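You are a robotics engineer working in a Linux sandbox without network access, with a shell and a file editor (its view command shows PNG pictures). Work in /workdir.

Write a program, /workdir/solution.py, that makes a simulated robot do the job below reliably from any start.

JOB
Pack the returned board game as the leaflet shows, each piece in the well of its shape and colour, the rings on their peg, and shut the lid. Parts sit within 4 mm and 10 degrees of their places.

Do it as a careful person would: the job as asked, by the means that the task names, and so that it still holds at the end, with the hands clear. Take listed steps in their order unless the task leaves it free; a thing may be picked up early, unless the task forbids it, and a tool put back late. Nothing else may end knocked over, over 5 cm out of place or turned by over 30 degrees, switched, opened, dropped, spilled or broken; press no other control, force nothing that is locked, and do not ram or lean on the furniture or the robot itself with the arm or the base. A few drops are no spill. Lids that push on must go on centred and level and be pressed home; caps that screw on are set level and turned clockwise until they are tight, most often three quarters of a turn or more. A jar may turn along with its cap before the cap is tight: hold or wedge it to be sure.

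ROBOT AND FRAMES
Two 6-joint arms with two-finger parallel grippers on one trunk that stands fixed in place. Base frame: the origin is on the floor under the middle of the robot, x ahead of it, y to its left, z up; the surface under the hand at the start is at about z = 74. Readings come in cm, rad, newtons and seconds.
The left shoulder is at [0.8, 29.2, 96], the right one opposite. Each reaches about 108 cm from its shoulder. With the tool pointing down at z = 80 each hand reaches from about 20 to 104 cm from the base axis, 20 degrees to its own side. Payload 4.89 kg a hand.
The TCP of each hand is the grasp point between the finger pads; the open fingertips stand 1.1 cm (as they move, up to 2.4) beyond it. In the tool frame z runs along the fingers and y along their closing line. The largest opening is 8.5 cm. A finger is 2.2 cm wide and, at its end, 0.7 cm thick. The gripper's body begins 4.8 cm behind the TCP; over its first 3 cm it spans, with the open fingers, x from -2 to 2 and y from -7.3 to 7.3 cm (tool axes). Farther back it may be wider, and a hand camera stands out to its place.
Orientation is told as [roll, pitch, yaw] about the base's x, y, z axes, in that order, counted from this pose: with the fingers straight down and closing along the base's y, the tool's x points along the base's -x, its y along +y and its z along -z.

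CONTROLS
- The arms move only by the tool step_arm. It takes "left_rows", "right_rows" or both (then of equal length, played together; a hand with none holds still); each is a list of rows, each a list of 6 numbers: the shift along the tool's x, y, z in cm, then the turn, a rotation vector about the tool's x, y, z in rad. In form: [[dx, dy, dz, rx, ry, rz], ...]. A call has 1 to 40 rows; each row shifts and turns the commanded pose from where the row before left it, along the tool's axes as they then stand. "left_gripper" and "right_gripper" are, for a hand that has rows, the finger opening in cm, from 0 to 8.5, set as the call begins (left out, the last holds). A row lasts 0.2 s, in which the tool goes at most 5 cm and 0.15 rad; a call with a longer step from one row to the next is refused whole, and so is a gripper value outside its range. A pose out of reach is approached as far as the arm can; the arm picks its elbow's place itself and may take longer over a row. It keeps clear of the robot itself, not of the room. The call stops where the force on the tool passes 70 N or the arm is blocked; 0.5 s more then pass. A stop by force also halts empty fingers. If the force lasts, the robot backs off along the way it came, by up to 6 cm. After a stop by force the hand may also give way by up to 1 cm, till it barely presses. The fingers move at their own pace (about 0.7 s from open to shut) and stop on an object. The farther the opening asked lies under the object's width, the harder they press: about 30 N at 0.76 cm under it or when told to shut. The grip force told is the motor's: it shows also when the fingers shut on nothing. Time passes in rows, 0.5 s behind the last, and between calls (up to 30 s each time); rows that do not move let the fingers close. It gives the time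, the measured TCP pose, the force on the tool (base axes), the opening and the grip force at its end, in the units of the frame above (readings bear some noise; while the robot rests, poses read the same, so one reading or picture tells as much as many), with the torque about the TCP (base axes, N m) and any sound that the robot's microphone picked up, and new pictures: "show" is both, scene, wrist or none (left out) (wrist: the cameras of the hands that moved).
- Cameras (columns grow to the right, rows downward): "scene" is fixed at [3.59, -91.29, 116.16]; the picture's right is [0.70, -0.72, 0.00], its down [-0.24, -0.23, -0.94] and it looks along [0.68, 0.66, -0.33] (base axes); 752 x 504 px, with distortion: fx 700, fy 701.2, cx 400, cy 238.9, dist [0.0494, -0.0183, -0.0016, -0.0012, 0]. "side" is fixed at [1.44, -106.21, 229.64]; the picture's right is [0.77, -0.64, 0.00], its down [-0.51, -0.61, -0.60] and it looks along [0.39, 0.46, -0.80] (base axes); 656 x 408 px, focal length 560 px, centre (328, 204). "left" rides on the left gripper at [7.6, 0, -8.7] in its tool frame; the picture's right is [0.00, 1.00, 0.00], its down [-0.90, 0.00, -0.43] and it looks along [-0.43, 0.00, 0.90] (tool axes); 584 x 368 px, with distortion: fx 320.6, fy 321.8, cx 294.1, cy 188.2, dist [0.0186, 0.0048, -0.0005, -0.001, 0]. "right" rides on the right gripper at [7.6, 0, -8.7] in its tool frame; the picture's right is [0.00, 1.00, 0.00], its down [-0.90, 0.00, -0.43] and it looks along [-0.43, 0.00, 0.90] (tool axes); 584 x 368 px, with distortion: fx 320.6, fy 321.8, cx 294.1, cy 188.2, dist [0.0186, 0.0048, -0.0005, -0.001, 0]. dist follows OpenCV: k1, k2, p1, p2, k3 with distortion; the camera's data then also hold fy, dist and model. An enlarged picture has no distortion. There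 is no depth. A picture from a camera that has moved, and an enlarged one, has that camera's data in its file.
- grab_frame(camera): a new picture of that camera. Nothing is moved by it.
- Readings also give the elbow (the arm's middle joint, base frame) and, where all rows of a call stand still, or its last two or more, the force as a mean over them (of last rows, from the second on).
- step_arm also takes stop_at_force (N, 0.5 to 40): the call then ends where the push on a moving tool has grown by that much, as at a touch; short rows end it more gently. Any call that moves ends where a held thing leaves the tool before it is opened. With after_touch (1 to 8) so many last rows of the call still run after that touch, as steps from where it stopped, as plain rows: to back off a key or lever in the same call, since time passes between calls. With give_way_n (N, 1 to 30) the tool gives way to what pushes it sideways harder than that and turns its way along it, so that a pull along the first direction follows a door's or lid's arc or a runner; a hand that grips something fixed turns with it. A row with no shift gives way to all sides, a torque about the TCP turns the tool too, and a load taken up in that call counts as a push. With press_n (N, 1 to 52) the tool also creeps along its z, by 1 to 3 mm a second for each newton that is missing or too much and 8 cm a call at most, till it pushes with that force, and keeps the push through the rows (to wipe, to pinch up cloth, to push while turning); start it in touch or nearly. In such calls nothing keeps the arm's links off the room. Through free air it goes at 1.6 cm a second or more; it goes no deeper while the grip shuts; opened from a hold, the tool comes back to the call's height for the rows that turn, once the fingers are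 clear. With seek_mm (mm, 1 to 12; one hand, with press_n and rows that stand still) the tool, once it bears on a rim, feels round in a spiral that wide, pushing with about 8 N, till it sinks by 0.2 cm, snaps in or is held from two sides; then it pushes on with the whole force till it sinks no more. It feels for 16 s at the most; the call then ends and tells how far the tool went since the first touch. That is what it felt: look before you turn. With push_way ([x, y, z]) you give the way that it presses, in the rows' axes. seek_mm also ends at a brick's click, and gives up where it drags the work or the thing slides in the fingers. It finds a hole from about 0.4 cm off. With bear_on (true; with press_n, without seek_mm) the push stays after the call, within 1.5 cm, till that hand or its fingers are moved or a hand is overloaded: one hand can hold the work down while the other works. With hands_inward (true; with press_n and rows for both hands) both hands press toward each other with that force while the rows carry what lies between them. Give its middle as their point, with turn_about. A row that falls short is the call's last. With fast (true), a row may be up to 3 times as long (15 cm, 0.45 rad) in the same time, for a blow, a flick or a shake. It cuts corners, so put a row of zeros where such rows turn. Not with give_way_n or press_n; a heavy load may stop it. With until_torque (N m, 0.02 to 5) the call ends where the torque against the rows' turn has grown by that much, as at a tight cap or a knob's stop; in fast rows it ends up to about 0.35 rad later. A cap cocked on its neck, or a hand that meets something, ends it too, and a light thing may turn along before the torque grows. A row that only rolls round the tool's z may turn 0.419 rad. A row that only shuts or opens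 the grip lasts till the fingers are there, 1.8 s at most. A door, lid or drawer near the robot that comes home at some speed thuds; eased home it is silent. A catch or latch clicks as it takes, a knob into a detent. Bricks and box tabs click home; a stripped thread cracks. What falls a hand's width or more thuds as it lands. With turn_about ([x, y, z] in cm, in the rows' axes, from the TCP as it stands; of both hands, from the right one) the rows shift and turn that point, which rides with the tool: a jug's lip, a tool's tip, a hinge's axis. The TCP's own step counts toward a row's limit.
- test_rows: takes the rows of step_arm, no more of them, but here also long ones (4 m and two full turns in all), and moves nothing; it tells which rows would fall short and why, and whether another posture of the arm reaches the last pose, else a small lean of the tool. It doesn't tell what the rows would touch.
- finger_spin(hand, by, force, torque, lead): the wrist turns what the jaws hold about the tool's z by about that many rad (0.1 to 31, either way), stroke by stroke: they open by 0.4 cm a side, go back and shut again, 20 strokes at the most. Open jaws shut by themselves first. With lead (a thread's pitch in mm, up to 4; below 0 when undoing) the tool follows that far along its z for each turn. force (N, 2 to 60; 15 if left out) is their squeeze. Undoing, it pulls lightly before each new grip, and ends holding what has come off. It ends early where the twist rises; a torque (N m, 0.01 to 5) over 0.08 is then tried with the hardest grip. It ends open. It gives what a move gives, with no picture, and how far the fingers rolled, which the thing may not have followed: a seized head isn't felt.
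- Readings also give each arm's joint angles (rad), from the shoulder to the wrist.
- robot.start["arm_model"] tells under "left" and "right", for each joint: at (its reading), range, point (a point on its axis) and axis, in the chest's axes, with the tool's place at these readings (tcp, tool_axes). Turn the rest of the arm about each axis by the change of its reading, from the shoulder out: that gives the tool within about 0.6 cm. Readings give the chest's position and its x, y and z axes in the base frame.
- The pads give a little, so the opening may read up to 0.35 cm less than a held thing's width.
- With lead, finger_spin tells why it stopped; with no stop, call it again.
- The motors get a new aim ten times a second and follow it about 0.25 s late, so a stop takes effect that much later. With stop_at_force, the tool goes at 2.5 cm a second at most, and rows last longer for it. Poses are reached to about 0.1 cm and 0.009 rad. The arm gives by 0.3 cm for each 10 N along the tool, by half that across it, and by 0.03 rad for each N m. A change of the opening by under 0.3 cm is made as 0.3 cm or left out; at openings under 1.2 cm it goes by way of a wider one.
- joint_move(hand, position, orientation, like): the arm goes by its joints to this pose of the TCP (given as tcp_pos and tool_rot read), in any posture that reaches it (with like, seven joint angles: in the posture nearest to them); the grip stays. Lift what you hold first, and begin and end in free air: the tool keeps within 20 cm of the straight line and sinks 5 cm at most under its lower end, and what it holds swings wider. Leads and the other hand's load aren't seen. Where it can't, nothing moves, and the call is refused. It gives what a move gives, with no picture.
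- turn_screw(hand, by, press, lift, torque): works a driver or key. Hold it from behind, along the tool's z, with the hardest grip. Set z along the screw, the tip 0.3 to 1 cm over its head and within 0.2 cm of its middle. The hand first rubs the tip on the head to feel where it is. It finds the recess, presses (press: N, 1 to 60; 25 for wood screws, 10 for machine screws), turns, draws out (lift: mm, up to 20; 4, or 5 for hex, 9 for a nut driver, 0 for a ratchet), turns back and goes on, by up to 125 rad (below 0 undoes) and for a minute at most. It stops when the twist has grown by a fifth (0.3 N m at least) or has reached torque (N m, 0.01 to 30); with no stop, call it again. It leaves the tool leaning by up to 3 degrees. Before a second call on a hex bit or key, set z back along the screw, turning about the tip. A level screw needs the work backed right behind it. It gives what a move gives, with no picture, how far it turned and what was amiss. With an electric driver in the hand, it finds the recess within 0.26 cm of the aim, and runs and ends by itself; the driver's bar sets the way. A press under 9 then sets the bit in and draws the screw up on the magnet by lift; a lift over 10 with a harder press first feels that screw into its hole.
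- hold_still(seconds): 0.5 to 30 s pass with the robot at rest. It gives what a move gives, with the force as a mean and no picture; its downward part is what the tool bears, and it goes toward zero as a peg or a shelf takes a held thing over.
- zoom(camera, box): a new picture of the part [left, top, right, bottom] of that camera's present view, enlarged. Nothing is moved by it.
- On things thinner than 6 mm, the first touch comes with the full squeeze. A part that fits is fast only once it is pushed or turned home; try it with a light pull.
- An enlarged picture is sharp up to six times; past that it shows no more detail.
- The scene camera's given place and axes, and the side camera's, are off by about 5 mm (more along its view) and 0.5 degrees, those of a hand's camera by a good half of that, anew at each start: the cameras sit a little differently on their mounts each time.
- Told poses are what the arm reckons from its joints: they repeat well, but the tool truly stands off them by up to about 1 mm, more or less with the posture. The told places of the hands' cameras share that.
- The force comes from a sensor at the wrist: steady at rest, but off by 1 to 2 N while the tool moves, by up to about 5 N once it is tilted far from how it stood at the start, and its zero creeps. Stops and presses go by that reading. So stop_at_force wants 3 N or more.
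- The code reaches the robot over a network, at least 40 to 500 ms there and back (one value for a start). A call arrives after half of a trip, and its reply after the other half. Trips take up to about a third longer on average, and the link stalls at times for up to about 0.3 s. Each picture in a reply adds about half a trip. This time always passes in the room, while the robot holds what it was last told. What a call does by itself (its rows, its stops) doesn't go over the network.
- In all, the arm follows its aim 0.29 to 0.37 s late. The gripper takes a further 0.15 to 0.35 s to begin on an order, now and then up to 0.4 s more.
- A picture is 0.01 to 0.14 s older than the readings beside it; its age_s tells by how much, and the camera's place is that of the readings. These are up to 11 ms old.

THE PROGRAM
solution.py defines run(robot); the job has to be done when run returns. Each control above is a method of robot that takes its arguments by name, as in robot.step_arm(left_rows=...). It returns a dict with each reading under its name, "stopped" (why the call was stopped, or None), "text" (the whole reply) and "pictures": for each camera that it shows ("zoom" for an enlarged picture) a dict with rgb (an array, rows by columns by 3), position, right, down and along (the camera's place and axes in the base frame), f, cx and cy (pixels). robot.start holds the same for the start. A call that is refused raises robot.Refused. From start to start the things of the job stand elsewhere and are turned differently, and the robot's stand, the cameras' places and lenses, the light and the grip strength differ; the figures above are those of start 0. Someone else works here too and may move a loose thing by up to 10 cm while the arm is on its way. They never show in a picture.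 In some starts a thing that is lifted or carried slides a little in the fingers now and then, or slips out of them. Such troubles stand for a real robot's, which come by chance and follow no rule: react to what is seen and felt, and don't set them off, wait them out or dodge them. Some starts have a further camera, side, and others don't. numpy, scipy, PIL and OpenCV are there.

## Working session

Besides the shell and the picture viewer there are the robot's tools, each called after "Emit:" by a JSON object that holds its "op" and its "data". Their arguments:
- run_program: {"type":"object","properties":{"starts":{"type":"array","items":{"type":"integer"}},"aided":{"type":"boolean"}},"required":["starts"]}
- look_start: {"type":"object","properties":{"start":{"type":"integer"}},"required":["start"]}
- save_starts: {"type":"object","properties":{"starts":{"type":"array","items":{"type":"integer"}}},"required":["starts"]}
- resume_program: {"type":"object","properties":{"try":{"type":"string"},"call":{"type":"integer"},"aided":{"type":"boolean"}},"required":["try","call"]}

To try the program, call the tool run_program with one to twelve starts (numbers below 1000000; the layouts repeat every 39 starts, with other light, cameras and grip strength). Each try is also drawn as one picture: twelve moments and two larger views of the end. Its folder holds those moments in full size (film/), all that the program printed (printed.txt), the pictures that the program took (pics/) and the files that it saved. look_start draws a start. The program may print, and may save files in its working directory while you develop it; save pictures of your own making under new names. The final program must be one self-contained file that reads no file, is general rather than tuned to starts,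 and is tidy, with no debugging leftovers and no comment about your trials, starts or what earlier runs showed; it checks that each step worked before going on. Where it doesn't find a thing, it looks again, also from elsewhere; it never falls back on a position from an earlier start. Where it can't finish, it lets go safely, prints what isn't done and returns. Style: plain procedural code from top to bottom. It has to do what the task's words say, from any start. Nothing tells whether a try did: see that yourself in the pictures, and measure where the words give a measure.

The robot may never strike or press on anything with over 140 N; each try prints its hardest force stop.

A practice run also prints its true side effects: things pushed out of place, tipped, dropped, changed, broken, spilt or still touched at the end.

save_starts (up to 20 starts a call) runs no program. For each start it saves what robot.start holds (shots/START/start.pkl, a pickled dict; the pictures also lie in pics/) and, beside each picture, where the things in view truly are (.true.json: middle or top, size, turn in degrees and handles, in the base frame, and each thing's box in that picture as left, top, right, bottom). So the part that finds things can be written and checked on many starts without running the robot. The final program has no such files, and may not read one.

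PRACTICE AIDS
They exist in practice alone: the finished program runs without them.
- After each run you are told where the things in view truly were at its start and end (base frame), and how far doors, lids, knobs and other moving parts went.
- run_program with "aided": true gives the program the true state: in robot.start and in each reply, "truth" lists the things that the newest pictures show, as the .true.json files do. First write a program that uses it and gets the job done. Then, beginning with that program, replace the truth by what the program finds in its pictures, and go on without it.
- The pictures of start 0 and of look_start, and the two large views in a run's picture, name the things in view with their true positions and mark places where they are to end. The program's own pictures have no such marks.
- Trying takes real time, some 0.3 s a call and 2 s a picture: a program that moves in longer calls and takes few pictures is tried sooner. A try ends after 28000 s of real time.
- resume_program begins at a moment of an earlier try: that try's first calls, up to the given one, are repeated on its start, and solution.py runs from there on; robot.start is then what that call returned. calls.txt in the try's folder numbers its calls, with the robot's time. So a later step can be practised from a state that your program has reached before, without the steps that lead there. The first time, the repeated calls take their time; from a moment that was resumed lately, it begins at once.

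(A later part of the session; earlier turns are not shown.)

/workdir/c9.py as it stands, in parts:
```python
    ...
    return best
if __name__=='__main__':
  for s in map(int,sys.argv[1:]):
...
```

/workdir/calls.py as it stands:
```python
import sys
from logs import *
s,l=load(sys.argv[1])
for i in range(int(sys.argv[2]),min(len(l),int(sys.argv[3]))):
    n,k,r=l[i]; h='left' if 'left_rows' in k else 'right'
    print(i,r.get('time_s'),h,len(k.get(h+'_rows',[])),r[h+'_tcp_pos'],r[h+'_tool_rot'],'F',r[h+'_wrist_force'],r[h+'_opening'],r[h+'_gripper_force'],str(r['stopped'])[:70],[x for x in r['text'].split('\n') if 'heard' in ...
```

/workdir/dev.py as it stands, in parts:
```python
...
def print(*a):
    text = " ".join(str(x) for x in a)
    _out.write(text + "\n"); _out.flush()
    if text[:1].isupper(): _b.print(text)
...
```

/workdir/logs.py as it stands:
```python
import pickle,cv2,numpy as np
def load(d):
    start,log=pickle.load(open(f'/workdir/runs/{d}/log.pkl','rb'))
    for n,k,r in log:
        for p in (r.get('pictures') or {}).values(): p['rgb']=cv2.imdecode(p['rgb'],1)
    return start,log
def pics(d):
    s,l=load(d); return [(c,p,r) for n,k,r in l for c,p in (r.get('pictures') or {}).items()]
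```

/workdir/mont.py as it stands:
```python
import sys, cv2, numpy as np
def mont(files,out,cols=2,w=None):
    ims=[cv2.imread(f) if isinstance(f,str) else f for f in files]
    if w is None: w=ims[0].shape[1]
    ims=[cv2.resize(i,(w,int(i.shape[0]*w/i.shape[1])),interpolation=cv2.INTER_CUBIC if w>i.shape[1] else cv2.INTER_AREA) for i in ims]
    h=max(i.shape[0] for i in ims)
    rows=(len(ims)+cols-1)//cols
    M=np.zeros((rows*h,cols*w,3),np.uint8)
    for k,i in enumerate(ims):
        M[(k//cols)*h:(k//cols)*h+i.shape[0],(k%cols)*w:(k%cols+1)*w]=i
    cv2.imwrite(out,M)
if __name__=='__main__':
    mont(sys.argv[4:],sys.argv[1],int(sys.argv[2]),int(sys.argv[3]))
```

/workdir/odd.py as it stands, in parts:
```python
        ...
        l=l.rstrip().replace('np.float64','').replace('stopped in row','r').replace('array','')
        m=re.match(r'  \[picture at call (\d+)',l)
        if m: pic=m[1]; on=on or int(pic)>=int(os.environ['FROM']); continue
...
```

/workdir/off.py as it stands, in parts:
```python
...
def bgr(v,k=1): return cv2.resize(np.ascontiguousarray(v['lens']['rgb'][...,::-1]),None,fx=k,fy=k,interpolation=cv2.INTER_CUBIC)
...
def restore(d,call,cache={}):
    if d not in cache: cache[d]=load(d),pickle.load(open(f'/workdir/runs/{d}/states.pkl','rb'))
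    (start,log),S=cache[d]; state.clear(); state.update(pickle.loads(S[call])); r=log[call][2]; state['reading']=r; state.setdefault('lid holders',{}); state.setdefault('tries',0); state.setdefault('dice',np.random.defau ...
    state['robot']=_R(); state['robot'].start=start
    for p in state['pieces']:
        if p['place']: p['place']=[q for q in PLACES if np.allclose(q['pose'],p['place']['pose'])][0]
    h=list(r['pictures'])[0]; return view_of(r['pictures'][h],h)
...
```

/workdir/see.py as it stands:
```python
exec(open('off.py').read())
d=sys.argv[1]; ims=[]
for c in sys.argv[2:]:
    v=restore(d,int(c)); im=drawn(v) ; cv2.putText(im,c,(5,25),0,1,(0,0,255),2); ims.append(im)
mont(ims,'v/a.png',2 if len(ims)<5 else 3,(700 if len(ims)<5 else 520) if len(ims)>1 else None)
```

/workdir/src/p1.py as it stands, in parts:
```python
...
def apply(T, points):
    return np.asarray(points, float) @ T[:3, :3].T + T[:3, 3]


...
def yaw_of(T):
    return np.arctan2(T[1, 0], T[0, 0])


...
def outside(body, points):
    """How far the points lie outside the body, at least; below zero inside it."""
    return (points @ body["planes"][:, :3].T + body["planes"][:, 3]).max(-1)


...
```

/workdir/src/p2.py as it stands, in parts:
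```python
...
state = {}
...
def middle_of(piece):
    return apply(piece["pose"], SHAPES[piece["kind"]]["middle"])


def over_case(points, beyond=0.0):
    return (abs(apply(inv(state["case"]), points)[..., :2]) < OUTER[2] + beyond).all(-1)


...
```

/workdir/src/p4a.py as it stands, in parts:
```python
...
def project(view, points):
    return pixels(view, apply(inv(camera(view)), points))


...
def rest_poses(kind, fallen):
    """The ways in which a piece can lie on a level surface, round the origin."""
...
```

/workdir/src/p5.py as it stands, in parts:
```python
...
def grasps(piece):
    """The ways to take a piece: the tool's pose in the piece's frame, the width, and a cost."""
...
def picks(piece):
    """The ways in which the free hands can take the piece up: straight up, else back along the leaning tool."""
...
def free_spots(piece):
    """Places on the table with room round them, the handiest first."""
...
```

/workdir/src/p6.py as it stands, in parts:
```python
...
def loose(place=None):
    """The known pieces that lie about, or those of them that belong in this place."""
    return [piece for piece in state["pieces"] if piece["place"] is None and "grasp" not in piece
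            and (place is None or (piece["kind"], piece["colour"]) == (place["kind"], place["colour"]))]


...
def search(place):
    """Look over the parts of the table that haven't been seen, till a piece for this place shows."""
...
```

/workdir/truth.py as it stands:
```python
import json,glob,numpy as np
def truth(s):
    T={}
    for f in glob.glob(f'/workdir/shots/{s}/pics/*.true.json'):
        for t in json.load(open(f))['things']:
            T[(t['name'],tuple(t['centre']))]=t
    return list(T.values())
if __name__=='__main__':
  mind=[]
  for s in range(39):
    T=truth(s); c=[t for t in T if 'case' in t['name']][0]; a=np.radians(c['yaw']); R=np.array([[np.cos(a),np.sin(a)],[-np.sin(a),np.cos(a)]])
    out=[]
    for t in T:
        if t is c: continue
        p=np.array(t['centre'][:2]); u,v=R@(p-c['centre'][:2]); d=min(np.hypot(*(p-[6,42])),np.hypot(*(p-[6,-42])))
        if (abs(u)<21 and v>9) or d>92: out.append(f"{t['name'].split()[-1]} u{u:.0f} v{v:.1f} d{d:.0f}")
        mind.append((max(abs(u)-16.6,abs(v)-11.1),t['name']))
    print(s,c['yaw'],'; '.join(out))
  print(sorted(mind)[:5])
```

```bash
cd /workdir; export OMP_NUM_THREADS=1; sed -n 1,60p runs/016_start9/dev.txt | cut -c1-150; python3 see.py 016_start9 48 57 66 71
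```

```text
  [picture at call 4, t 14.0]
  [picture at call 6, t 20.8]
  [picture at call 8, t 25.8]
  [picture at call 10, t 28.7]
  [picture at call 13, t 39.8]
  [picture at call 15, t 46.6]
  [picture at call 17, t 51.5]
  [picture at call 19, t 54.5]
  [picture at call 22, t 70.8]
  [picture at call 25, t 89.2]
  [picture at call 27, t 94.0]
calibrated left 7 0.97 [-0.36  0.08  0.09]
  [picture at call 31, t 112.6]
  [picture at call 33, t 119.2]
  [picture at call 36, t 135.3]
calibrated right 7 0.98 [-0.03 -0.07 -0.46]
19 pieces
white die 135.3
  [picture at call 38, t 148.9]
   fit 0.94 True 0.0
   take right [84.8 11.5] 0.85 0.05 0.07 16 0.7
  [picture at call 45, t 164.7]
   load 0.71 0.71 [0.17 0.07 0.01] [0. 0. 0.]
   case 268 0.92 [-0.04  0.03] 0.92
  [picture at call 48, t 169.8]
   load 0.84 0.84 [0.06 0.06 0.  ] [-0.  0.  0.]
   case 251 0.81 [-0.01  0.02] 0.81
   entry [ 0.07 -0.05  1.08]
   down stopped in row 4  [ 0.02 -0.07  1.03]
  [picture at call 54, t 178.9]
   load 0.7 0.7 [-0.04  0.07  0.  ] [-0.  0.  0.]
   case 275 0.92 [ 0.02 -0.02] 0.92
  [picture at call 57, t 184.1]
   load 0.83 0.83 [0.   0.05 0.01] [-0.  0.  0.]
   case 250 0.8 [-0.03  0.01] 0.8
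   entry [ 0.03 -0.04  1.08]
   down stopped in row 4  [ 0.04 -0.04  1.03]
  [picture at call 63, t 193.3]
   load 0.72 0.72 [-0.03  0.07  0.  ] [ 0. -0.  0.]
   case 270 0.92 [ 0.02 -0.01] 0.92
  [picture at call 66, t 198.4]
   load 0.65 1.04 [-0.16  0.08  0.3 ] [-0.   -0.01  0.  ]
   case 254 0.8 [0.01 0.05] 0.8
   entry [-0.1  -0.1   1.04]
   down stopped in row 7  [-0.06 -0.1   0.58]
  [picture at call 72, t 209.1]
   case 291 0.94 [-0.04 -0.08] 0.94
   seated 0.88 [-0.09  0.07 -0.  ]
white die 209.1
  [picture at call 75, t 224.1]
   fit 0.92 True 0.0
   take left [74.8 21.2] 0.83 0.05 0.02 0 0.8
   TESTDROP
The white die slipped out of the fingers.
   at [69.3  4.7 80.2] [ 9.  -9.4  6.2] 240.9
  [picture at call 86, t 250.3]
  [picture at call 88, t 255.5]
  [picture at call 90, t 262.6]
  [picture at call 92, t 267.4]
   case 163 0.97 [ 0.1  -0.07] 0.97Traceback (most recent call last):
  File "/workdir/see.py", line 4, in <module>
    v=restore(d,int(c)); im=drawn(v) ; cv2.putText(im,c,(5,25),0,1,(0,0,255),2); ims.append(im)
  File "<string>", line 30, in restore
KeyError: 71
```

```bash
cd /workdir; export OMP_NUM_THREADS=1; python3 see.py 016_start9 48 66 72 75; python3 calls.py 016_start9 48 72 | cut -c1-220
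```

```text
48 169.8 right 1 [72.52, 2.66, 80.25] [0.002, -0.29, 0.091] F [-1.1, -1.2, 1.2] 1.89 30.6 None []
49 171.6 right 4 [72.55, 2.85, 79.65] [0.005, -0.279, 0.091] F [-1.4, -1.5, -1.0] 1.89 30.9 None []
50 173.0 right 3 [72.62, 2.69, 79.37] [0.002, -0.29, 0.099] F [-1.2, -2.2, -0.2] 1.89 31.3 None []
51 174.4 right 11 [72.57, 2.67, 79.32] [0.002, -0.29, 0.099] F [-1.2, -1.7, 1.1] 1.89 31.4 stopped in row 4 (right hand): the force on the tool changed by as muc []
52 176.5 right 6 [72.54, 2.67, 83.96] [0.002, -0.29, 0.099] F [-1.6, -2.2, 0.2] 1.89 30.6 None []
53 177.9 right 3 [72.63, 2.72, 84.07] [0.002, -0.29, 0.091] F [-1.0, -2.1, 0.4] 1.89 30.5 None []
54 178.9 right 1 [72.64, 2.72, 84.07] [0.002, -0.29, 0.091] F [-1.0, -1.9, 0.3] 1.89 30.5 None []
55 180.6 right 3 [72.48, 2.74, 83.95] [-0.004, -0.283, 0.101] F [-0.8, -2.1, 0.1] 1.89 31.1 None []
56 183.0 right 8 [72.52, 2.7, 80.19] [0.009, -0.284, 0.098] F [-0.4, -2.1, 0.2] 1.89 30.9 None []
57 184.1 right 1 [72.53, 2.7, 80.21] [0.009, -0.284, 0.098] F [-0.5, -1.9, 0.2] 1.89 30.2 None []
58 185.8 right 4 [72.49, 2.78, 79.72] [0.0, -0.289, 0.091] F [-1.0, -1.5, 0.2] 1.89 30.9 None []
59 187.3 right 3 [72.53, 2.69, 79.37] [0.002, -0.289, 0.099] F [-1.1, -2.0, -0.1] 1.89 30.9 None []
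60 188.7 right 11 [72.54, 2.69, 79.32] [0.002, -0.289, 0.099] F [-1.0, -1.6, 0.6] 1.89 30.5 stopped in row 4 (right hand): the force on the tool changed by as muc []
61 190.8 right 6 [72.53, 2.7, 83.96] [0.0, -0.288, 0.099] F [-0.7, -2.5, -0.3] 1.89 30.8 None []
62 192.3 right 3 [72.53, 2.7, 83.96] [0.0, -0.288, 0.099] F [-0.8, -2.0, -0.5] 1.89 31.0 None []
63 193.3 right 1 [72.53, 2.7, 83.96] [0.0, -0.29, 0.099] F [-0.6, -2.6, -0.3] 1.89 30.5 None []
64 194.9 right 3 [72.54, 2.71, 84.06] [0.009, -0.285, 0.107] F [-1.0, -1.0, -0.1] 1.89 31.0 None []
65 197.3 right 8 [72.39, 2.58, 80.16] [0.002, -0.288, 0.099] F [-1.6, -1.7, -0.1] 1.89 30.6 None []
66 198.4 right 1 [72.39, 2.58, 80.17] [0.002, -0.288, 0.099] F [-1.5, -1.8, -0.1] 1.89 31.4 None []
67 200.1 right 3 [72.27, 2.6, 79.95] [-0.003, -0.279, 0.101] F [-0.9, -1.7, -0.2] 1.89 30.4 None []
68 201.6 right 3 [72.18, 2.62, 79.57] [-0.004, -0.279, 0.11] F [-0.7, -1.4, -0.8] 1.89 30.9 None []
69 203.6 right 11 [72.22, 2.62, 79.11] [-0.004, -0.279, 0.11] F [-0.4, -1.7, -0.2] 1.89 31.0 stopped in row 7 (right hand): the force on the tool changed by as muc []
70 205.8 right 5 [72.23, 2.6, 79.09] [-0.004, -0.279, 0.11] F [-0.7, -1.7, -0.1] 2.42 0.0 None []
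71 208.1 right 7 [72.18, 2.62, 84.78] [-0.004, -0.279, 0.11] F [-1.2, -2.6, -1.0] 2.42 0.0 None []
```

View /workdir/v/a.png

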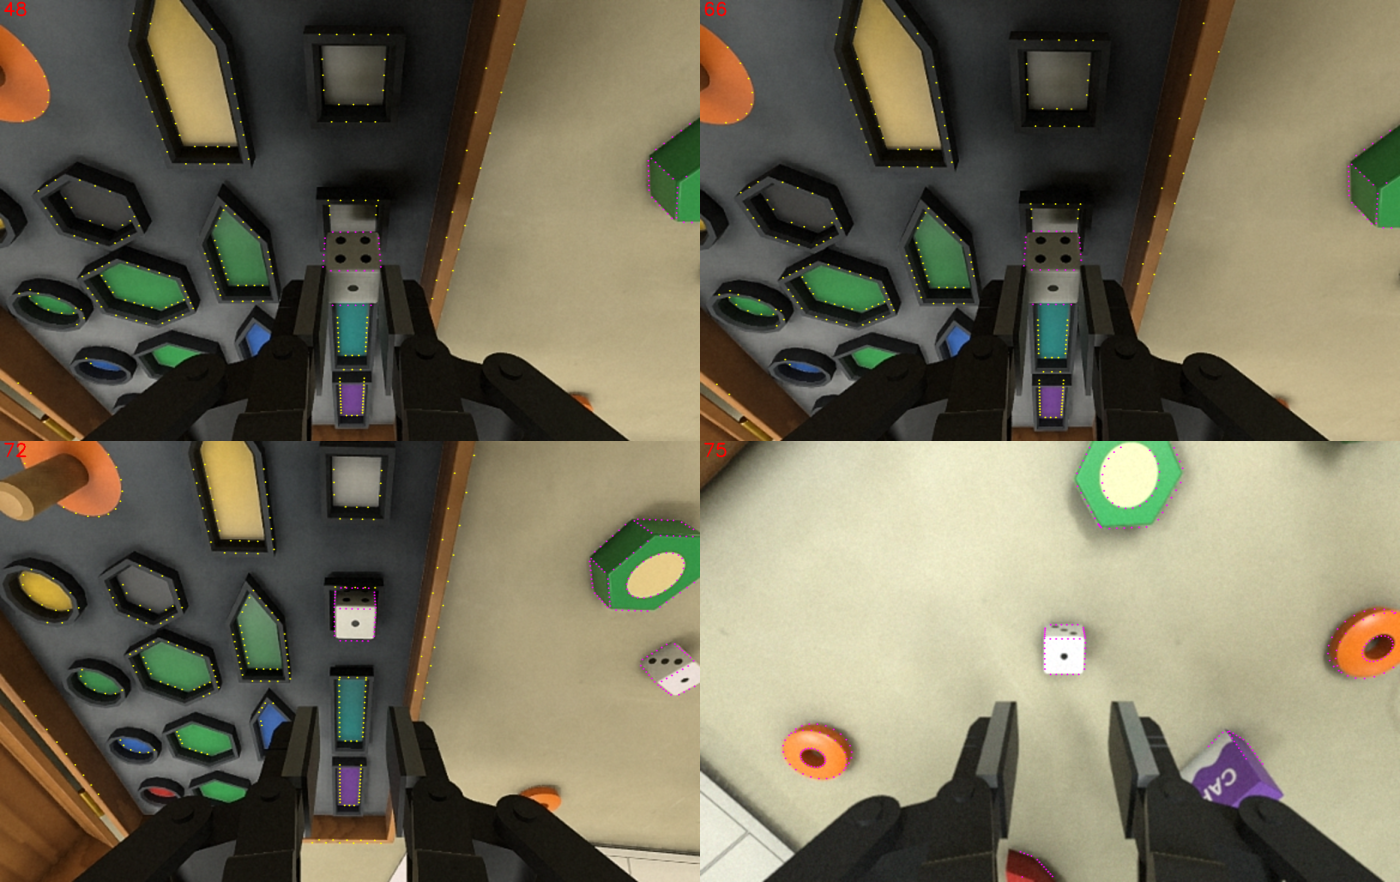

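```bash
cd /workdir; export OMP_NUM_THREADS=1; for s in 12 13 14; do N=200 SKIP='picture|heard|slipped|<call' python3 odd.py 016_start$s | cut -c1-130 | awk 'NR<=75'; done
```

```text
== 016_start12
  59 TESTDROP #white die 200.9
  59 at [ 71.4 -10.6 80.2] [10.7 -5.1 6.2] 234.5 
  77 examine die white 4 [0.56, 0.52] [11.4 -1.9 1.8] 39 
  81 examine die white 6 [0.52, 0.39] [11.4 -2. 1.8] 39 
  92 relayed [ 64.1 -23.9 74. ] 1.0 
 215 TESTDROP #yellow boat 607.6
 215 at [ 73.4 -14.5 80.3] [14.3 -3.1 6.3] 641.4 
 232 case 147 0.93 [0.02 0.3 ] 0.93 
 232 examine boat yellow 4 [0.77, 0.4] [12.8 0.4 1.8] 90 
 236 examine boat yellow 6 [0.77, 0.41] [12.9 0.5 1.8] 90 
 246 load 0.0 0.0 [ 0. -0. 0.] [ 0. 0. -0.] 
 246 relayed [ 61.4 -25.2 75. ] 0.0 
 254 take right [ 61.4 -25.1] 0.77 0.13 0.01 24 7.9 
 261 case 51 0.81 [ 0.55 -0.02] 0.55 
 261 relayed [ 62. -23.9 74.1] 1.0 
 276 case 99 0.9 [-0.53 -0.06] 0.9 
 297 load 0.6 0.69 [ 0.17 -0.09 -0.45] [ 0. 0.18 -0. ] #black sand timer 821.8
 300 load 0.41 0.7 [-0.28 -0.08 0.4 ] [-0. -0.18 -0. ] 
 311 TESTDROP #orange ring 869.6
 311 at [ 83.2 -11.5 80.2] [11.6 6.7 6.2] 894.9 
 329 examine ring orange 4 [0.98, 0.56, 0.3, 0.18] [11.6 6.6 1.2] 0 
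 334 examine ring orange 6 [0.96, 0.53, 0.28, 0.21] [11.6 6.7 1.2] 0 
 355 TESTDROP #orange ring 987.1
 355 at [82.7 -9.1 80.4] [9.1 6.1 6.4] 1020.4 
 373 examine ring orange 4 [0.97, 0.68, 0.28] [9.3 6.3 1.5] 14 
 380 examine ring orange 6 [0.88, 0.66, 0.27] [9.3 6.3 1.5] 14 
 395 down r 10 [-0.01 0. 2.07] 
 401 load 0.38 0.65 [-0.11 -0.11 0.85] [ 0. -0.03 -0. ] 
 403 load 0.51 0.63 [-0.12 -0.09 0.31] [-0. -0.05 0. ] 
 406 down r 5 [-0.08 -0.1 0.9 ] 
 415 seated 0.53 [-0.31 0.13 -0.01] 
 422 examine ring orange 4 [0.93, 0.7, 0.31] [10.3 1. 1.4] 158 
 429 examine ring orange 6 [0.84, 0.45, 0.27] [10.2 1. 1.7] 21 
 429 no plan [(([83., -9.]), (0.88)), (([ 77., -10.]), (0.84))] 
 435 examine ring orange 3 [0.95, 0.72, 0.3] [9.4 6.4 1.4] 12 
 441 examine ring orange 5 [0.84, 0.58, 0.25] [9.5 6.3 1.5] 14 
 447 examine ring orange 3 [0.99, 0.74, 0.4] [10.3 1. 1.4] 156 
 451 examine ring orange 5 [0.96, 0.62, 0.29] [10.2 1. 1.7] 22 
 451 no plan [(([83., -9.]), (0.84)), (([ 78., -10.]), (0.96))] 
 457 examine ring orange 3 [1.0, 0.74, 0.33] [9.3 6.3 1.5] 14 
 462 examine ring orange 5 [0.96, 0.76, 0.33] [9.3 6.3 1.5] 14 
 468 examine ring orange 3 [1.01, 0.75, 0.37] [10.3 1. 1.4] 157 
 472 examine ring orange 5 [0.98, 0.5, 0.27] [10.3 1. 1.4] 157 
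 472 no plan [(([83., -9.]), (0.96)), (([ 78., -10.]), (0.98))] 
 478 examine ring orange 3 [0.98, 0.76, 0.36] [9.3 6.3 1.6] 14 #orange ring 1400.2
 483 examine ring orange 5 [0.97, 0.75, 0.31] [9.3 6.3 1.6] 14 
 489 examine ring orange 3 [1.01, 0.69, 0.38] [10.3 1. 1.4] 157 
 493 examine ring orange 5 [0.97, 0.72, 0.3] [10.3 1. 1.4] 157 
 493 no plan [(([83., -9.]), (0.97)), (([ 78., -10.]), (0.97))] 
 499 examine ring orange 3 [1.03, 0.8, 0.34] [9.3 6.3 1.6] 15 
 504 examine ring orange 5 [0.98, 0.76, 0.28] [9.3 6.3 1.6] 14 
 510 examine ring orange 3 [0.96, 0.56, 0.35] [10.2 1. 1.8] 22 
 515 examine ring orange 5 [0.96, 0.64, 0.3] [10.2 1. 1.8] 22 
 515 no plan [(([83., -9.]), (0.98)), (([ 78., -10.]), (0.96))] 
 518 TESTDROP #green island 1572.0
 518 at [84.5 13.8 80.4] [-13.6 8. 6.4] 1604.8 
 537 examine island green 4 [0.84, 0.41, 0.37, 0.41] [-11.2 6.4 2.2] 1 
 541 examine island green 6 [0.84, 0.33, 0.34, 0.31] [-11.2 6.5 2.2] 0 
 561 TESTDROP #green island 1705.0
 561 at [80.1 1.1 80.2] [-1.2 3.6 6.2] 1729.8 
 578 examine island green 4 [0.72, 0.26, 0.24] [-0.9 2.6 2.2] 1 
 583 examine island green 6 [0.65, 0.31, 0.28] [-0.7 2.5 2.2] 1 
 603 TESTDROP #green island 1817.5
 603 at [78.4 -3.3 80.2] [3.3 1.9 6.2] 1840.4 
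 620 examine island green 4 [0.69, 0.33] [3.3 1.9 2.3] 1 
 625 examine island green 6 [0.71, 0.28] [3.3 1.9 2.3] 0 
 643 no plan [(([103., -20.]), (0.8))] #red beacon 1926.4
 643 behind 3 278 ((12.36522180237407), 'left', ([-1. , 19.5 , 0.96, 0.35, 1. ])) 
 648 ajar 0.8 0.08 
 659 relayed [ 66. -24.1 74. ] 1.0 
 669 raised 114.2 114.2 0.0 
 671 TESTDROP 
 671 at [86. 11.7 80.4] [-11.7 9.5 6.4] 2077.8 
 690 examine beacon red 4 [0.52, 0.29] [-11.8 6.7 2.2] 78 
== 016_start13
 109 TESTDROP #red boat 292.7
 109 at [70. 8. 80.2] [-13. -6.7 6.2] 315.3 
 126 examine boat red 4 [0.73, 0.33] [-13.4 -4.9 2.2] 35 
 131 examine boat red 6 [0.59, 0.36] [-13.3 -4.6 2.3] 34 
 131 no plan [(([71., 8.]), (0.59))] 
 137 examine boat red 3 [0.68, 0.42] [-13.4 -4.8 2.2] 35 
 141 examine boat red 5 [0.72, 0.41] [-13.4 -4.9 2.2] 35 
 141 no plan [(([71., 8.]), (0.72))] 
 147 examine boat red 3 [0.75, 0.37] [-13.4 -4.9 2.2] 34 
 152 examine boat red 5 [0.72, 0.38] [-13.5 -4.9 2.2] 34 
 152 no plan [(([71., 8.]), (0.72))] 
 154 TESTDROP #blue boat 458.1
 154 at [75.4 -0.7 80.3] [-4.9 -0.4 6.3] 489.9 
 172 examine boat blue 4 [0.93, 0.44] [-5.3 2.9 2. ] 92 
 177 examine boat blue 6 [0.94, 0.38] [-5.3 2.9 2. ] 93 
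 186 load 0.0 0.09 [ 0.45 -0.03 0.32] [-0. -0.01 -0. ] 
 186 relayed [ 57. -11.4 74.9] 0.0 
 195 take right [ 56.9 -11.4] 0.94 0.22 0.01 32 9.3 
 203 case 183 0.72 [0.37 0.01] 0.72 
 203 relayed [ 58. -12.1 74. ] 1.0 
 284 TESTDROP #orange ring 791.4
 284 at [ 75.2 -17. 80.3] [11.4 0.5 6.3] 815.0 
 301 examine ring orange 4 [0.99, 0.58, 0.37, 0.24] [11.4 1.3 0.9] 179 
 306 examine ring orange 6 [0.97, 0.57, 0.29, 0.19] [11.5 1.2 1.3] 1 
 355 down r 4 [ 0.02 -0.04 0.42] #orange ring 958.3
 383 TESTDROP #green island 1041.7
 383 at [77.7 -6.5 80.2] [0.7 2.5 6.2] 1065.1 
 400 examine island green 4 [0.57, 0.31, 0.69] [1.4 2.9 1.9] 14 
 405 examine island green 6 [0.6, 0.34, 0.71] [1.4 2.9 1.9] 14 
 445 take right [ 70.2 -30.7] 0.87 1.55 1.57 32 6.7 #red beacon 1202.5
 501 TESTDROP #yellow beacon 1333.3
 501 at [ 80.4 -15.1 80.3] [9.2 5.6 6.3] 1355.3 
 519 examine beacon yellow 4 [0.73, 0.34] [8.5 5.7 2.7] 1 
 524 examine beacon yellow 6 [0.77, 0.32] [8.5 5.7 2.7] 0 
 549 seated 0.83 [-0.35 -0.26 -0.08] 
 555 examine die white 6 [0.23, 0.59] [ 5.9 -7.3 1.5] 6 
 559 examine die white 8 [0.52, 0.61] [ 5.8 -7.3 1.5] 1 
 559 no plan [(([71., 8.]), (0.72))] #red boat 1527.3
 565 examine boat red 3 [0.74, 0.41] [-13.4 -5. 2.2] 34 
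 570 examine boat red 5 [0.64, 0.39] [-13.4 -4.7 2.2] 33 
 570 no plan [(([71., 8.]), (0.64))] 
 576 examine boat red 3 [0.7, 0.41] [-13.4 -4.9 2.2] 34 
 580 examine boat red 5 [0.72, 0.43] [-13.5 -4.9 2.2] 34 
 580 no plan [(([71., 8.]), (0.72))] 
 580 Not done: the red boat is not in its place. 
 580 Not done: the lid is not shut. 
== 016_start14
  39 TESTDROP #white die 132.3
  39 at [65.4 4.3 80.3] [ 5.2 -9.7 6.3] 168.1 
  56 examine die white 4 [0.31, 0.53, 0.48] [ 5.7 -7.1 1.6] 3 
  60 examine die white 6 [0.29, 0.51, 0.36] [ 5.7 -7.2 1.6] 1 
 118 TESTDROP #red boat 338.1
 118 at [77.5 15.8 80.2] [-8. 0.6 6.2] 369.7 
 135 examine boat red 4 [0.9, 0.36] [-8.2 -0.5 2.1] 57 
 139 examine boat red 6 [0.88, 0.35] [-8.1 -0.4 2.1] 57 
 141 take left [77.3 15.9] 0.88 0.05 0.02 40 11.7 
 157 seated 0.44 [ 0.03 0.19 -0.01] 
 164 examine boat red 4 [0.48, 0.68] [-11.5 -2.2 1.8] 1 
 168 examine boat red 6 [0.52, 0.72] [-11.5 -2.1 1.8] 0 
 188 TESTDROP #green boat 536.9
 188 at [76.1 0.4 80.4] [7.3 1.7 6.4] 565.4 
 206 examine boat green 4 [0.89, 0.41] [8.9 2.2 2.1] 72 
 211 examine boat green 6 [0.87, 0.35] [8.8 2.3 2.1] 72 
 214 take left [75.3 -1.4] 0.87 0.06 0.02 20 7.4 
 221 load 0.11 0.11 [-0.11 0. -0. ] [-0. -0. 0.] 
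 221 relayed [ 56.7 -14. 75. ] 0.0 
 228 take left [ 56.7 -14. ] 0.87 0.08 0.01 32 8.8 
 235 relayed [ 58. -13.9 73.9] 1.0 
 262 take right [ 74. -36.4] 0.44 0.4 0.12 0 0.9 #yellow boat 746.8
 299 bad grip None 2.88 0.1 [0. 0.01 0.03] #orange ring 825.1
 307 take left [63.7 31.2] 0 0.0 0.0 8 0.7 
 327 TESTDROP #orange ring 895.6
 327 at [77.2 -3.1 80.2] [10.7 3.2 6.2] 922.4 
 346 examine ring orange 4 [1.03, 0.75, 0.27] [9. 1.1 1.2] 165 
 351 examine ring orange 6 [1.0, 0.65, 0.24] [9. 1. 1.2] 165 
 373 no plan [(([75., -1.]), (1.0))] #orange ring 1050.3
 379 examine ring orange 3 [1.06, 0.75] [9.1 1. 1.6] 15 
 383 examine ring orange 5 [1.02, 0.79] [9.1 1. 1.6] 15 
 383 no plan [(([76., -1.]), (1.02))] 
 389 examine ring orange 3 [0.99, 0.8] [9.1 1. 1.6] 13 
 393 examine ring orange 5 [0.99, 0.78] [9.1 1.1 1.6] 15 
 393 no plan [(([76., -1.]), (0.99))] 
 414 TESTDROP #green island 1160.6
 414 at [75.1 15.4 80.3] [-7.3 -1.5 6.3] 1182.1 
 431 examine island green 4 [0.87, 0.31, 0.3] [-9.4 1.2 2.5] 141 
 436 examine island green 6 [0.85, 0.26, 0.34] [-9.4 1.2 2.5] 140 
 454 no plan [(([78., 17.]), (0.85))] #green island 1272.4
 460 examine island green 3 [0.89, 0.29] [-9.4 1.2 2.6] 141 
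 464 examine island green 5 [0.88, 0.31] [-9.4 1.2 2.6] 140 
 464 no plan [(([78., 17.]), (0.88))] 
 470 examine island green 3 [0.89, 0.36] [-9.4 1.2 2.6] 141 
 475 examine island green 5 [0.91, 0.37] [-9.4 1.2 2.6] 140 
 475 no plan [(([78., 17.]), (0.91))] 
 491 down r 7 [ 0.01 -0.04 0.58] #red beacon 1343.8
 510 TESTDROP #blue beacon 1415.8
 510 at [83.7 9.6 80.2] [-2.8 7.9 6.2] 1452.6 
 528 examine beacon blue 4 [0.83, 0.33] [-2.9 7.7 2.6] 0 
 533 examine beacon blue 6 [0.81, 0.34] [-2.9 7.7 2.7] 1 
 551 no plan [(([ 93., -11.]), (0.73))] #green beacon 1552.6
 551 behind 3 259 ((15.223373741763593), 'left', ([-1. , 19.5 , 0.96, 0.35, -1. ])) 
 556 ajar 0.86 0.16 
 567 relayed [ 82. -20. 74.] 1.0 
 578 raised 114.3 114.3 0.0 
 600 TESTDROP #yellow beacon 1712.2
 600 at [84.6 0.4 80.2] [6.3 9.9 6.2] 1739.1 
 619 examine beacon yellow 4 [0.57, 0.34] [5.5 7. 2.3] 67 
 624 examine beacon yellow 6 [0.53, 0.29] [5.3 7.2 2.4] 68 
 627 take right [82.8 -0. ] 0.53 0.03 0.01 17 9.3 
 634 load 0.52 0.6 [-0.37 0.16 0.34] [-0. 0.23 0. ] 
 637 down r 8 [ 0. -0.03 0.48] 
 646 down r 8 [-0.02 -0.06 0.46] 
 652 seated 0.3 [0.03 0.28 0. ] 
 658 examine beacon yellow 4 [0.56, 0.33] [5.3 8. 2.5] 64 
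 664 examine beacon yellow 6 [0.53, 0.28] [5.3 8. 2.5] 64 
 667 take left [81.9 0. ] 0.53 0.09 0.01 27 7.5 
 690 no plan [(([76., -1.]), (0.99))] #orange ring 1997.3
 696 examine ring orange 3 [1.04, 0.79] [9.1 1.1 1.6] 15 
 702 case 137 0.89 [-0.3 -0. ] 0.89 
 702 examine ring orange 5 [1.0, 0.79] [9.1 1.2 1.5] 17 
 702 no plan [(([75., -1.]), (1.0))] 
 708 examine ring orange 3 [1.06, 0.65] [9.1 1. 1.5] 14 
```

```bash
cd /workdir; export OMP_NUM_THREADS=1; for s in 12 15 16 19 20; do echo == $s; grep -n -E "no plan|Not done|CRASH" -B4 runs/016_start$s/dev.txt | grep -E "examine|no plan|Not done|CRASH" | cut -c1-120 | awk '{k=$2 $3 $4; if (c[k]++<3) print}'; done
```

```text
== 12
312-   examine ring orange 6 [0.84, 0.45, 0.27] [10.2  1.   1.7] 21
313:   no plan [(array([83., -9.]), np.float64(0.88)), (array([ 77., -10.]), np.float64(0.84))]
337-   examine ring orange 5 [0.96, 0.62, 0.29] [10.2  1.   1.7] 22
338:   no plan [(array([83., -9.]), np.float64(0.84)), (array([ 78., -10.]), np.float64(0.96))]
362-   examine ring orange 5 [0.98, 0.5, 0.27] [10.3  1.   1.4] 157
363:   no plan [(array([83., -9.]), np.float64(0.96)), (array([ 78., -10.]), np.float64(0.98))]
519:   no plan [(array([103., -20.]), np.float64(0.8))]
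600-   examine beacon green 6 [0.67, 0.3] [-0.9 -4.6  1.6] 90
601:   no plan [(array([72.,  3.]), np.float64(0.67))]
613-   examine beacon green 5 [0.7, 0.37] [-0.6 -4.6  1.7] 89
614:   no plan [(array([72.,  3.]), np.float64(0.7))]
626-   examine beacon green 5 [0.68, 0.3] [-0.9 -4.5  1.7] 92
627:   no plan [(array([72.,  3.]), np.float64(0.68))]
787:   no plan [(array([ 78., -10.]), np.float64(0.95)), (array([ 81., -12.]), np.float64(0.61))]
812:   no plan [(array([ 78., -10.]), np.float64(0.97))]
841:Not done: the orange ring is not in its place.
842:Not done: the green beacon is not in its place.
843:Not done: the lid is not shut.
== 15
324:   no plan [(array([80.,  2.]), np.float64(1.0))]
336-   examine island green 5 [1.0, 0.34] [-7.   7.8  2.2] 179
337:   no plan [(array([80.,  2.]), np.float64(1.0))]
349-   examine island green 5 [1.0, 0.32] [-7.   7.8  2.2] 179
350:   no plan [(array([80.,  2.]), np.float64(1.0))]
386:   no plan [(array([58., 28.]), np.float64(0.73))]
391-   examine beacon blue 3 [0.76, 0.0] [-33.7 -13.3   2.1] 0
394-   examine beacon blue 5 [0.77, 0.0] [-33.8 -13.3   2.1] 0
395:   no plan [(array([58., 28.]), np.float64(0.77))]
400-   examine beacon blue 3 [0.76, 0.0] [-33.7 -13.3   2.1] 0
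404:   no plan [(array([58., 28.]), np.float64(0.8))]
480-   examine beacon yellow 6 [0.73, 0.35] [2.4 8.5 2.2] 139
481:   no plan [(array([81., -7.]), np.float64(0.73))]
493-   examine beacon yellow 5 [0.67, 0.38] [2.4 8.5 2.2] 141
494:   no plan [(array([81., -7.]), np.float64(0.67))]
506-   examine beacon yellow 5 [0.71, 0.37] [2.4 8.5 2.2] 140
507:   no plan [(array([81., -7.]), np.float64(0.71))]
543-   examine island green 5 [0.98, 0.38] [-6.9  7.8  2.2] 180
606:Not done: the green island is not in its place.
607:Not done: the blue beacon is not in its place.
608:Not done: the yellow beacon is not in its place.
609:Not done: the lid is not shut.
== 16
216:   no plan []
250:   no plan []
300:   no plan []
793-   examine sand timer black 5 [0.34, 0.36] [6.4 2.7 2.6] 2
794:Not done: the black sand timer is not in its place.
795:Not done: the lid is not shut.
== 19
251-   examine ring orange 6 [0.88, 0.68] [13.9  7.9  1.3] 1
252:   no plan [(array([83., -7.]), np.float64(0.88))]
264-   examine ring orange 5 [0.92, 0.66] [13.7  7.7  1.3] 1
265:   no plan [(array([83., -7.]), np.float64(0.92))]
277-   examine ring orange 5 [0.9, 0.66] [14.   7.9  1.2] 169
278:   no plan [(array([83., -7.]), np.float64(0.9))]
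545:Not done: the orange ring is not in its place.
546:Not done: the lid is not shut.
== 20
91-   examine die white 5 [0.71, 0.43] [14.3 -8.   1.5] 33
92:   no plan [(array([ 67., -20.]), np.float64(0.71))]
120-   examine die white 5 [0.72, 0.44] [14.4 -8.4  1.7] 38
121:   no plan [(array([ 66., -20.]), np.float64(0.72))]
133-   examine die white 5 [0.73, 0.42] [14.4 -8.3  1.6] 42
134:   no plan [(array([ 67., -20.]), np.float64(0.73))]
229-   examine boat yellow 6 [0.61, 0.29] [12.5 -2.7  2.2] 63
311-   examine sand timer black 6 [0.5, 0.33] [ 7.6 -1.   2.3] 78
351:   no plan []
363-   examine sand timer black 5 [0.5, 0.4] [ 7.5 -1.   2.2] 78
404:   no plan []
416-   examine sand timer black 5 [0.48, 0.39] [ 7.6 -1.   2.2] 77
861:   no plan []
940:Not done: the white die is not in its place.
941:Not done: the black sand timer is not in its place.
942:Not done: the lid is not shut.
```

```bash
cd /workdir; export OMP_NUM_THREADS=1; cat > hard.py <<'E'
exec(open('off.py').read())
import re
# (run, kind, colour, nth "no plan")
def find_calls(run,pat):
    pic=None;out=[]
    for l in open(f'runs/{run}/dev.txt'):
        m=re.match(r'  \[picture at call (\d+)',l)
        if m: pic=int(m[1])
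        if re.search(pat,l): out.append((pic,l.strip()))
    return out
CASES=[('016_start9',771,'beacon','yellow'),('016_start12',429,'ring','orange'),('016_start12',None,'beacon','green'),('016_start13',131,'boat','red'),
('016_start14',379,'ring','orange'),('016_start14',460,'island','green'),('016_start15',None,'island','green'),('016_start15',None,'beacon','yellow'),('016_start15',None,'beacon','blue'),
('016_start19',None,'ring','orange'),('016_start20',None,'die','white'),('016_start20',None,'sand timer','black')]
def next_pic(run,call):
    S=pickle.load(open(f'runs/{run}/states.pkl','rb')); return min(c for c in S if c>call)
if __name__=='__main__':
    ims=[]
    for run,call,kind,colour in CASES:
        if call is None:
            nop=find_calls(run,'no plan'); ex=find_calls(run,f'examine {kind} {colour}')
            call=[c for c,_ in ex if any(c==p for p,_ in nop)][0] if kind!='sand timer' else ex[1][0]
        line=[l for c,l in find_calls(run,f'examine {kind} {colour}') if c==call][-1]
        at=np.float64(re.findall(r'\[([^\]]*)\]',line)[-1].split())
        v=restore(run,call); q=project(v,apply(state['case'],at[None]))[0]
        im=bgr(v,3); x,y=np.int32(q*3); im=cv2.copyMakeBorder(im,300,300,300,300,0)[y+300-190:y+300+190,x+300-230:x+300+230].copy()
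        cv2.putText(im,f'{run[4:]} {call} {kind}',(5,20),0,0.6,(0,255,255),2); ims.append(im); print(run,call,kind,colour,at)
    mont(ims,'v/a.png',4,None)
E
python3 hard.py
```

```text
016_start9 771 beacon yellow [14.7  8.1  1.7]
016_start12 429 ring orange [10.2  1.   1.7]
016_start12 759 beacon green [-0.9 -4.6  1.6]
016_start13 131 boat red [-13.3  -4.6   2.3]
016_start14 379 ring orange [9.1 1.  1.6]
016_start14 460 island green [-9.4  1.2  2.6]
016_start15 451 island green [-7.   7.8  2.2]
016_start15 639 beacon yellow [2.4 8.5 2.2]
016_start15 521 beacon blue [-33.8 -13.3   2.1]
016_start19 329 ring orange [13.9  7.9  1.3]
016_start20 117 die white [14.3 -8.   1.5]
016_start20 342 sand timer black [46.6 -7.9  2.3]
```

View /workdir/v/a.png

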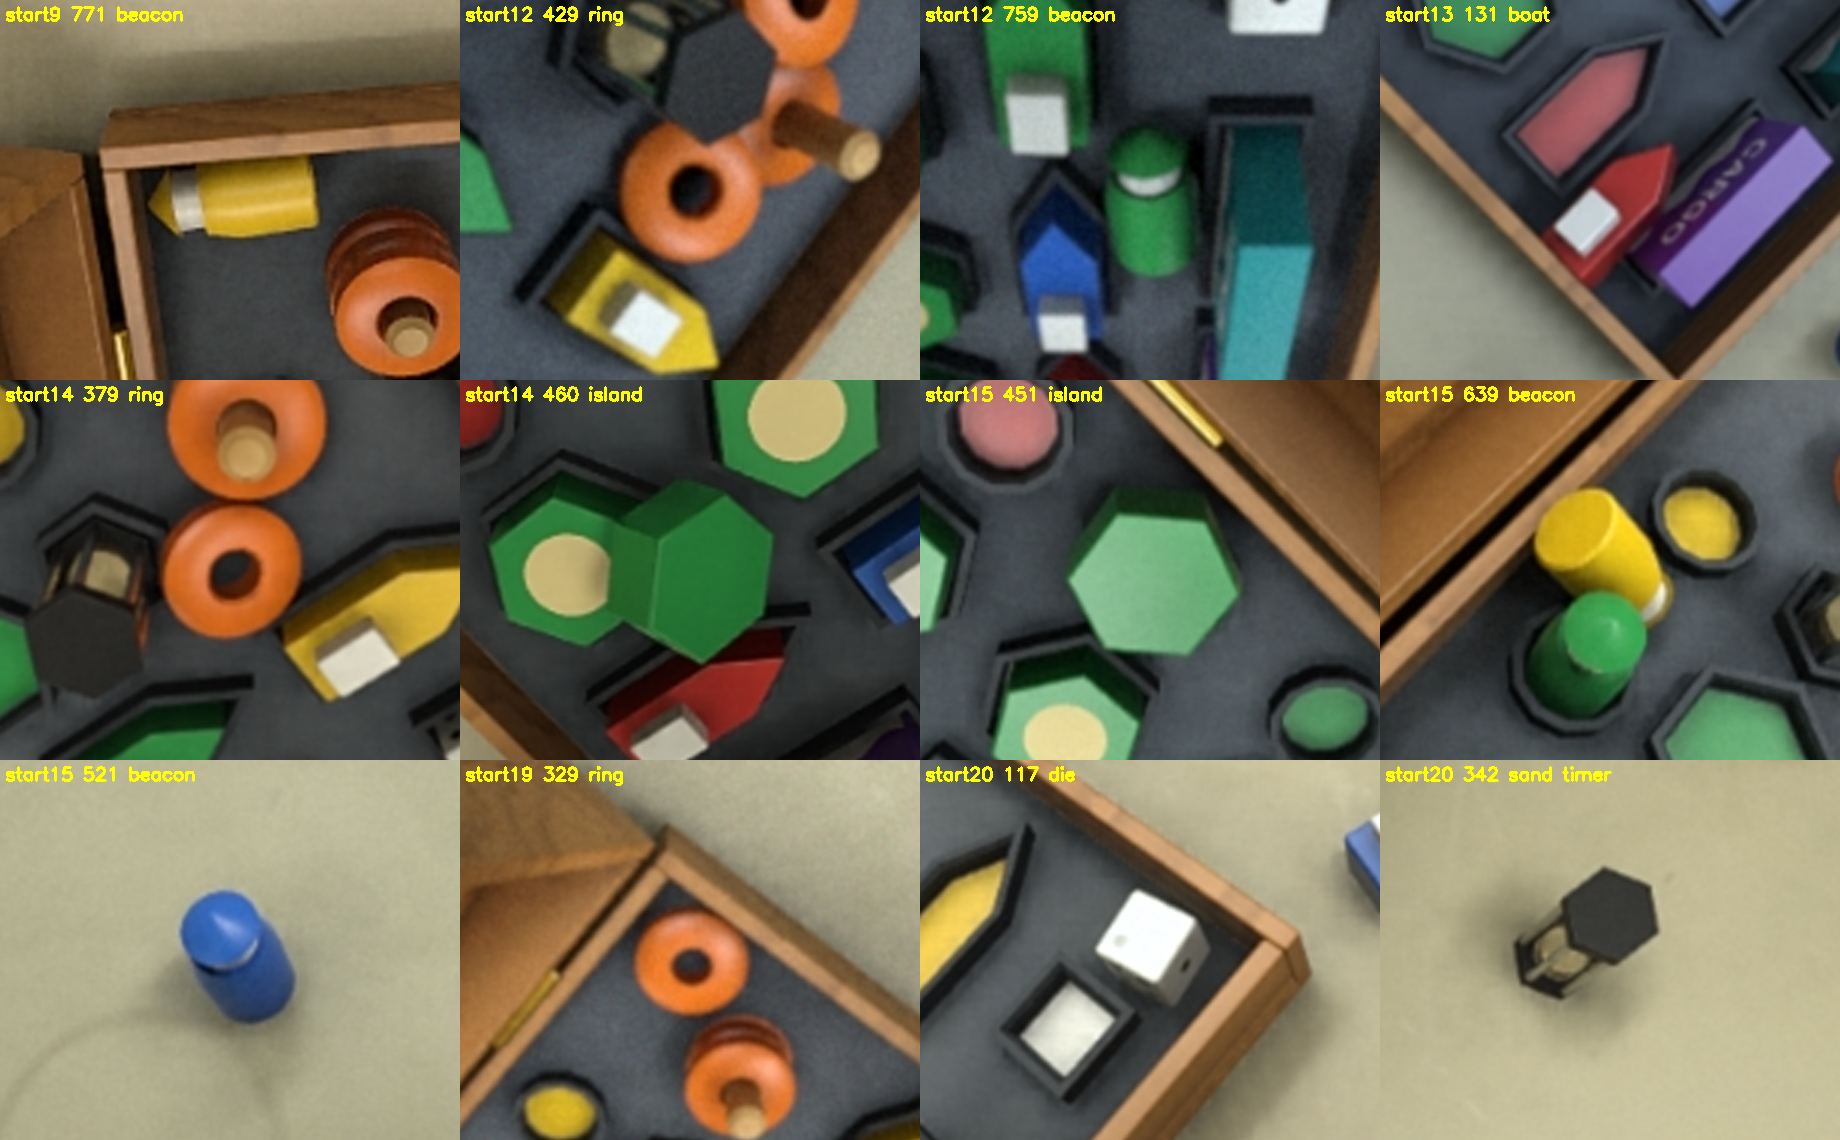

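```bash
cd /workdir; export OMP_NUM_THREADS=1; for d in runs/013_* runs/014_* runs/016_*; do awk -v d=$d '/TESTDROP/{t=1} /slipped out/{s=$0; getline; if(!t) print d, s, $0; t=0}' $d/dev.txt; done | cut -c6-150 | sed 's/slipped out of the fingers.//'; cat > h2.py <<'E'
exec(open('hard.py').read().split("if __name__")[0])
for run,call,kind,colour in (('016_start14',460,'island','green'),('016_start15',451,'island','green')):
    c=next_pic(run,call+4 if 'start14' in run else call); 
    for cc in sorted(pickle.load(open(f'runs/{run}/states.pkl','rb'))):
        if cc>call:
            restore(run,cc); L=[p for p in loose() if p['kind']==kind and over_case(middle_of(p))]
            if L: break
    p=L[0]; state['tries']=0; print(run,cc,apply(inv(state['case']),middle_of(p)),p['pose'][2,2], 'grasps',len(grasps(p)))
    t=time.time(); P=picks(p); print(len(P),time.time()-t, sorted({(q['hand'],round(q['width'],1),round(np.degrees(np.arccos(-(p['pose']@q['grasp'])[2,2])))) for q in P}))
E
python3 h2.py
```

```text
013_start7 The yellow boat     at [ 72.1 -22.7  80.3] [17.4 -1.3  6.3] 452.9
013_start7 The green island     at [63.8 15.1 80.3] [-20.2  -9.3   6.3] 5775.8
013_start8 The blue beacon     at [88.5 -0.3 79. ] [-5.7  7.6  5. ] 830.6
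014_start4 The white die     at [63.2 40.9 80.3] [-46.3 -11.5   6.3] 239.9
014_start4 The teal card pack     at [ 74.7 -29.9  79.6] [24.1  1.8  5.6] 410.9
014_start4 The teal card pack     at [ 68.9 -13.3  80.2] [ 7.5 -4.5  6.2] 488.3
014_start6 The green boat     at [72.8  2.5 78.6] [ 3.9 -2.2  4.6] 481.2
014_start8 The green island     at [ 65.8 -30.3  80.3] [ 24.5 -15.4   6.3] 846.2
016_start19 The white die     at [67.  -0.7 77.1] [ 5.9 -7.2  3.1] 162.1
016_start19 The yellow boat     at [ 81.3 -13.   80.3] [19.5  5.4  6.3] 503.0
016_start19 The orange ring     at [72.1 32.8 80.3] [-27.    1.3   6.3] 743.5
016_start20 The yellow beacon     at [63.4 16.8 81. ] [-22.2  -6.2   7. ] 2452.1
016_start9 The white die     at [68.3  0.8 81.7] [10.4 -5.7  7.7] 324.5
016_start9 The orange ring     at [ 73.7 -57.4  82.6] [10.5 52.6  8.6] 1217.9
016_start9 The orange ring     at [ 67.4 -30.3 104.2] [14.1 25.  30.2] 1286.4
016_start9 The orange ring     at [ 59.1 -19.4  80.1] [21.3 13.6  6.1] 1349.0
016_start14 479 [-9.4   1.22  2.56] -0.7687923203359233 grasps 1224
0 0.24529576301574707 []
016_start15 464 [-7.01  7.85  2.21] -0.9997541242831346 grasps 2448
63 0.682671070098877 [('left', 3.6, 1), ('left', 3.6, 8), ('left', 3.6, 16), ('left', 3.6, 24), ('left', 3.6, 32), ('left', 3.6, 40), ('left', 3.6, 48), ('left', 4.2, 1), ('left', 4.2, 8), ('left', 4.2, 16), ('left', 4.2, 24), ('left', 4.2, 32), ('left', 4.2, 40), ('left', 4.2, 48), ('left', 4.2, 56), ('right', 3.6, 1), ('right', 3.6, 8), ('right', 3.6, 16), ('right', 3.6, 24), ('right', 3.6, 32), ('right', 4.2, 1), ('right', 4.2, 8), ('right', 4.2, 16), ('right', 4.2, 24), ('right', 4.2, 32), ('right', 4.2, 40), ('right', 4.2, 48)]
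```

```bash
cd /workdir; export OMP_NUM_THREADS=1; cat > h2.py <<'E'
exec(open('hard.py').read().split("if __name__")[0])
restore('016_start15',464); p=[p for p in loose() if p['kind']=='island' and over_case(middle_of(p))][0]; state['tries']=0
P=picks(p); spots=free_spots(p); print(np.array(spots)[:,:2], state['case'][:3,3], np.degrees(yaw_of(state['case'])))
lying=[T for T in rest_poses('island',True) if abs(T[2,2])<0.5][::2]
print(len(lying), lying[0].round(2))
for q in P:
    T=p['pose']@q['grasp']; 
    if -T[2,2]<0.8: print(q['hand'],q['width'],'y in piece',q['grasp'][:3,1].round(2),'z',q['grasp'][:3,2].round(2), q['grasp'][:3,3].round(2), round(q['cost'],1))
E
python3 h2.py | head -50
```

```text
Traceback (most recent call last):
  File "/workdir/h2.py", line 3, in <module>
    P=picks(p); spots=free_spots(p); print(np.array(spots)[:,:2], state['case'][:3,3], np.degrees(yaw_of(state['case'])))
                                           ~~~~~~~~~~~~~~~^^^^^^
IndexError: too many indices for array: array is 1-dimensional, but 2 were indexed
```

```bash
cd /workdir; export OMP_NUM_THREADS=1; cat > h2.py <<'E'
exec(open('hard.py').read().split("if __name__")[0])
restore('016_start15',464); p=[p for p in loose() if p['kind']=='island' and over_case(middle_of(p))][0]; state['tries']=0
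print(state['unseen'].mean(), len(state['cells']), (outside(state["top"], state["cells"]) < -5).sum(), state['top']['corners'].min(0), state['top']['corners'].max(0))
print(len(state['pieces']),[(q['kind'],middle_of(q).round()) for q in loose()])
print([b['corners'].mean(0) for b in state['scenery']])
E
python3 h2.py | head -50;  N=200 FROM=400 SKIP='picture|heard|slipped|<call' python3 odd.py 016_start15 | head -20
```

```text
1.0 1914 1566 [ 51. -65.   0.] [121.  55. 200.]
19 [('beacon', array([ 87., -30.,  76.])), ('beacon', array([ 55., -31.,  76.])), ('beacon', array([58., 28., 76.])), ('beacon', array([ 96., -25.,  76.])), ('island', array([80.,  2., 76.]))]
[array([110.06,  22.32,  88.  ]), array([108.5 , -48.5 ,  79.75])]
== 016_start15
 403 examine island green 6 [1.0, 0.35, 0.32, 0.29] [-7. 7.8 2.2] 179 #green island 1061.1
 440 no plan [(([80., 2.]), (1.0))] #green island 1225.6
 446 examine island green 3 [1.03, 0.39] [-7. 7.9 2.2] 178 
 451 examine island green 5 [1.0, 0.34] [-7. 7.8 2.2] 179 
 451 no plan [(([80., 2.]), (1.0))] 
 457 examine island green 3 [1.0, 0.32] [-7. 7.9 2.2] 178 
 461 examine island green 5 [1.0, 0.32] [-7. 7.8 2.2] 179 
 461 no plan [(([80., 2.]), (1.0))] 
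 464 TESTDROP #red beacon 1302.2
 464 at [79.9 6.7 80.2] [-12. 8.2 6.2] 1340.4 
 485 examine beacon red 4 [0.59, 0.24] [-10.8 7.2 2.4] 64 
 490 examine beacon red 6 [0.59, 0.25] [-10.8 7.2 2.5] 64 
 508 no plan [(([58., 28.]), (0.73))] #blue beacon 1451.5
 508 behind 0 239 (0, None, None) 
 517 examine beacon blue 3 [0.76, 0.0] [-33.7 -13.3 2.1] 0 
 521 examine beacon blue 5 [0.77, 0.0] [-33.8 -13.3 2.1] 0 
 521 no plan [(([58., 28.]), (0.77))] 
 521 behind 0 295 (0, None, None) 
 527 examine beacon blue 3 [0.76, 0.0] [-33.7 -13.3 2.1] 0 
```

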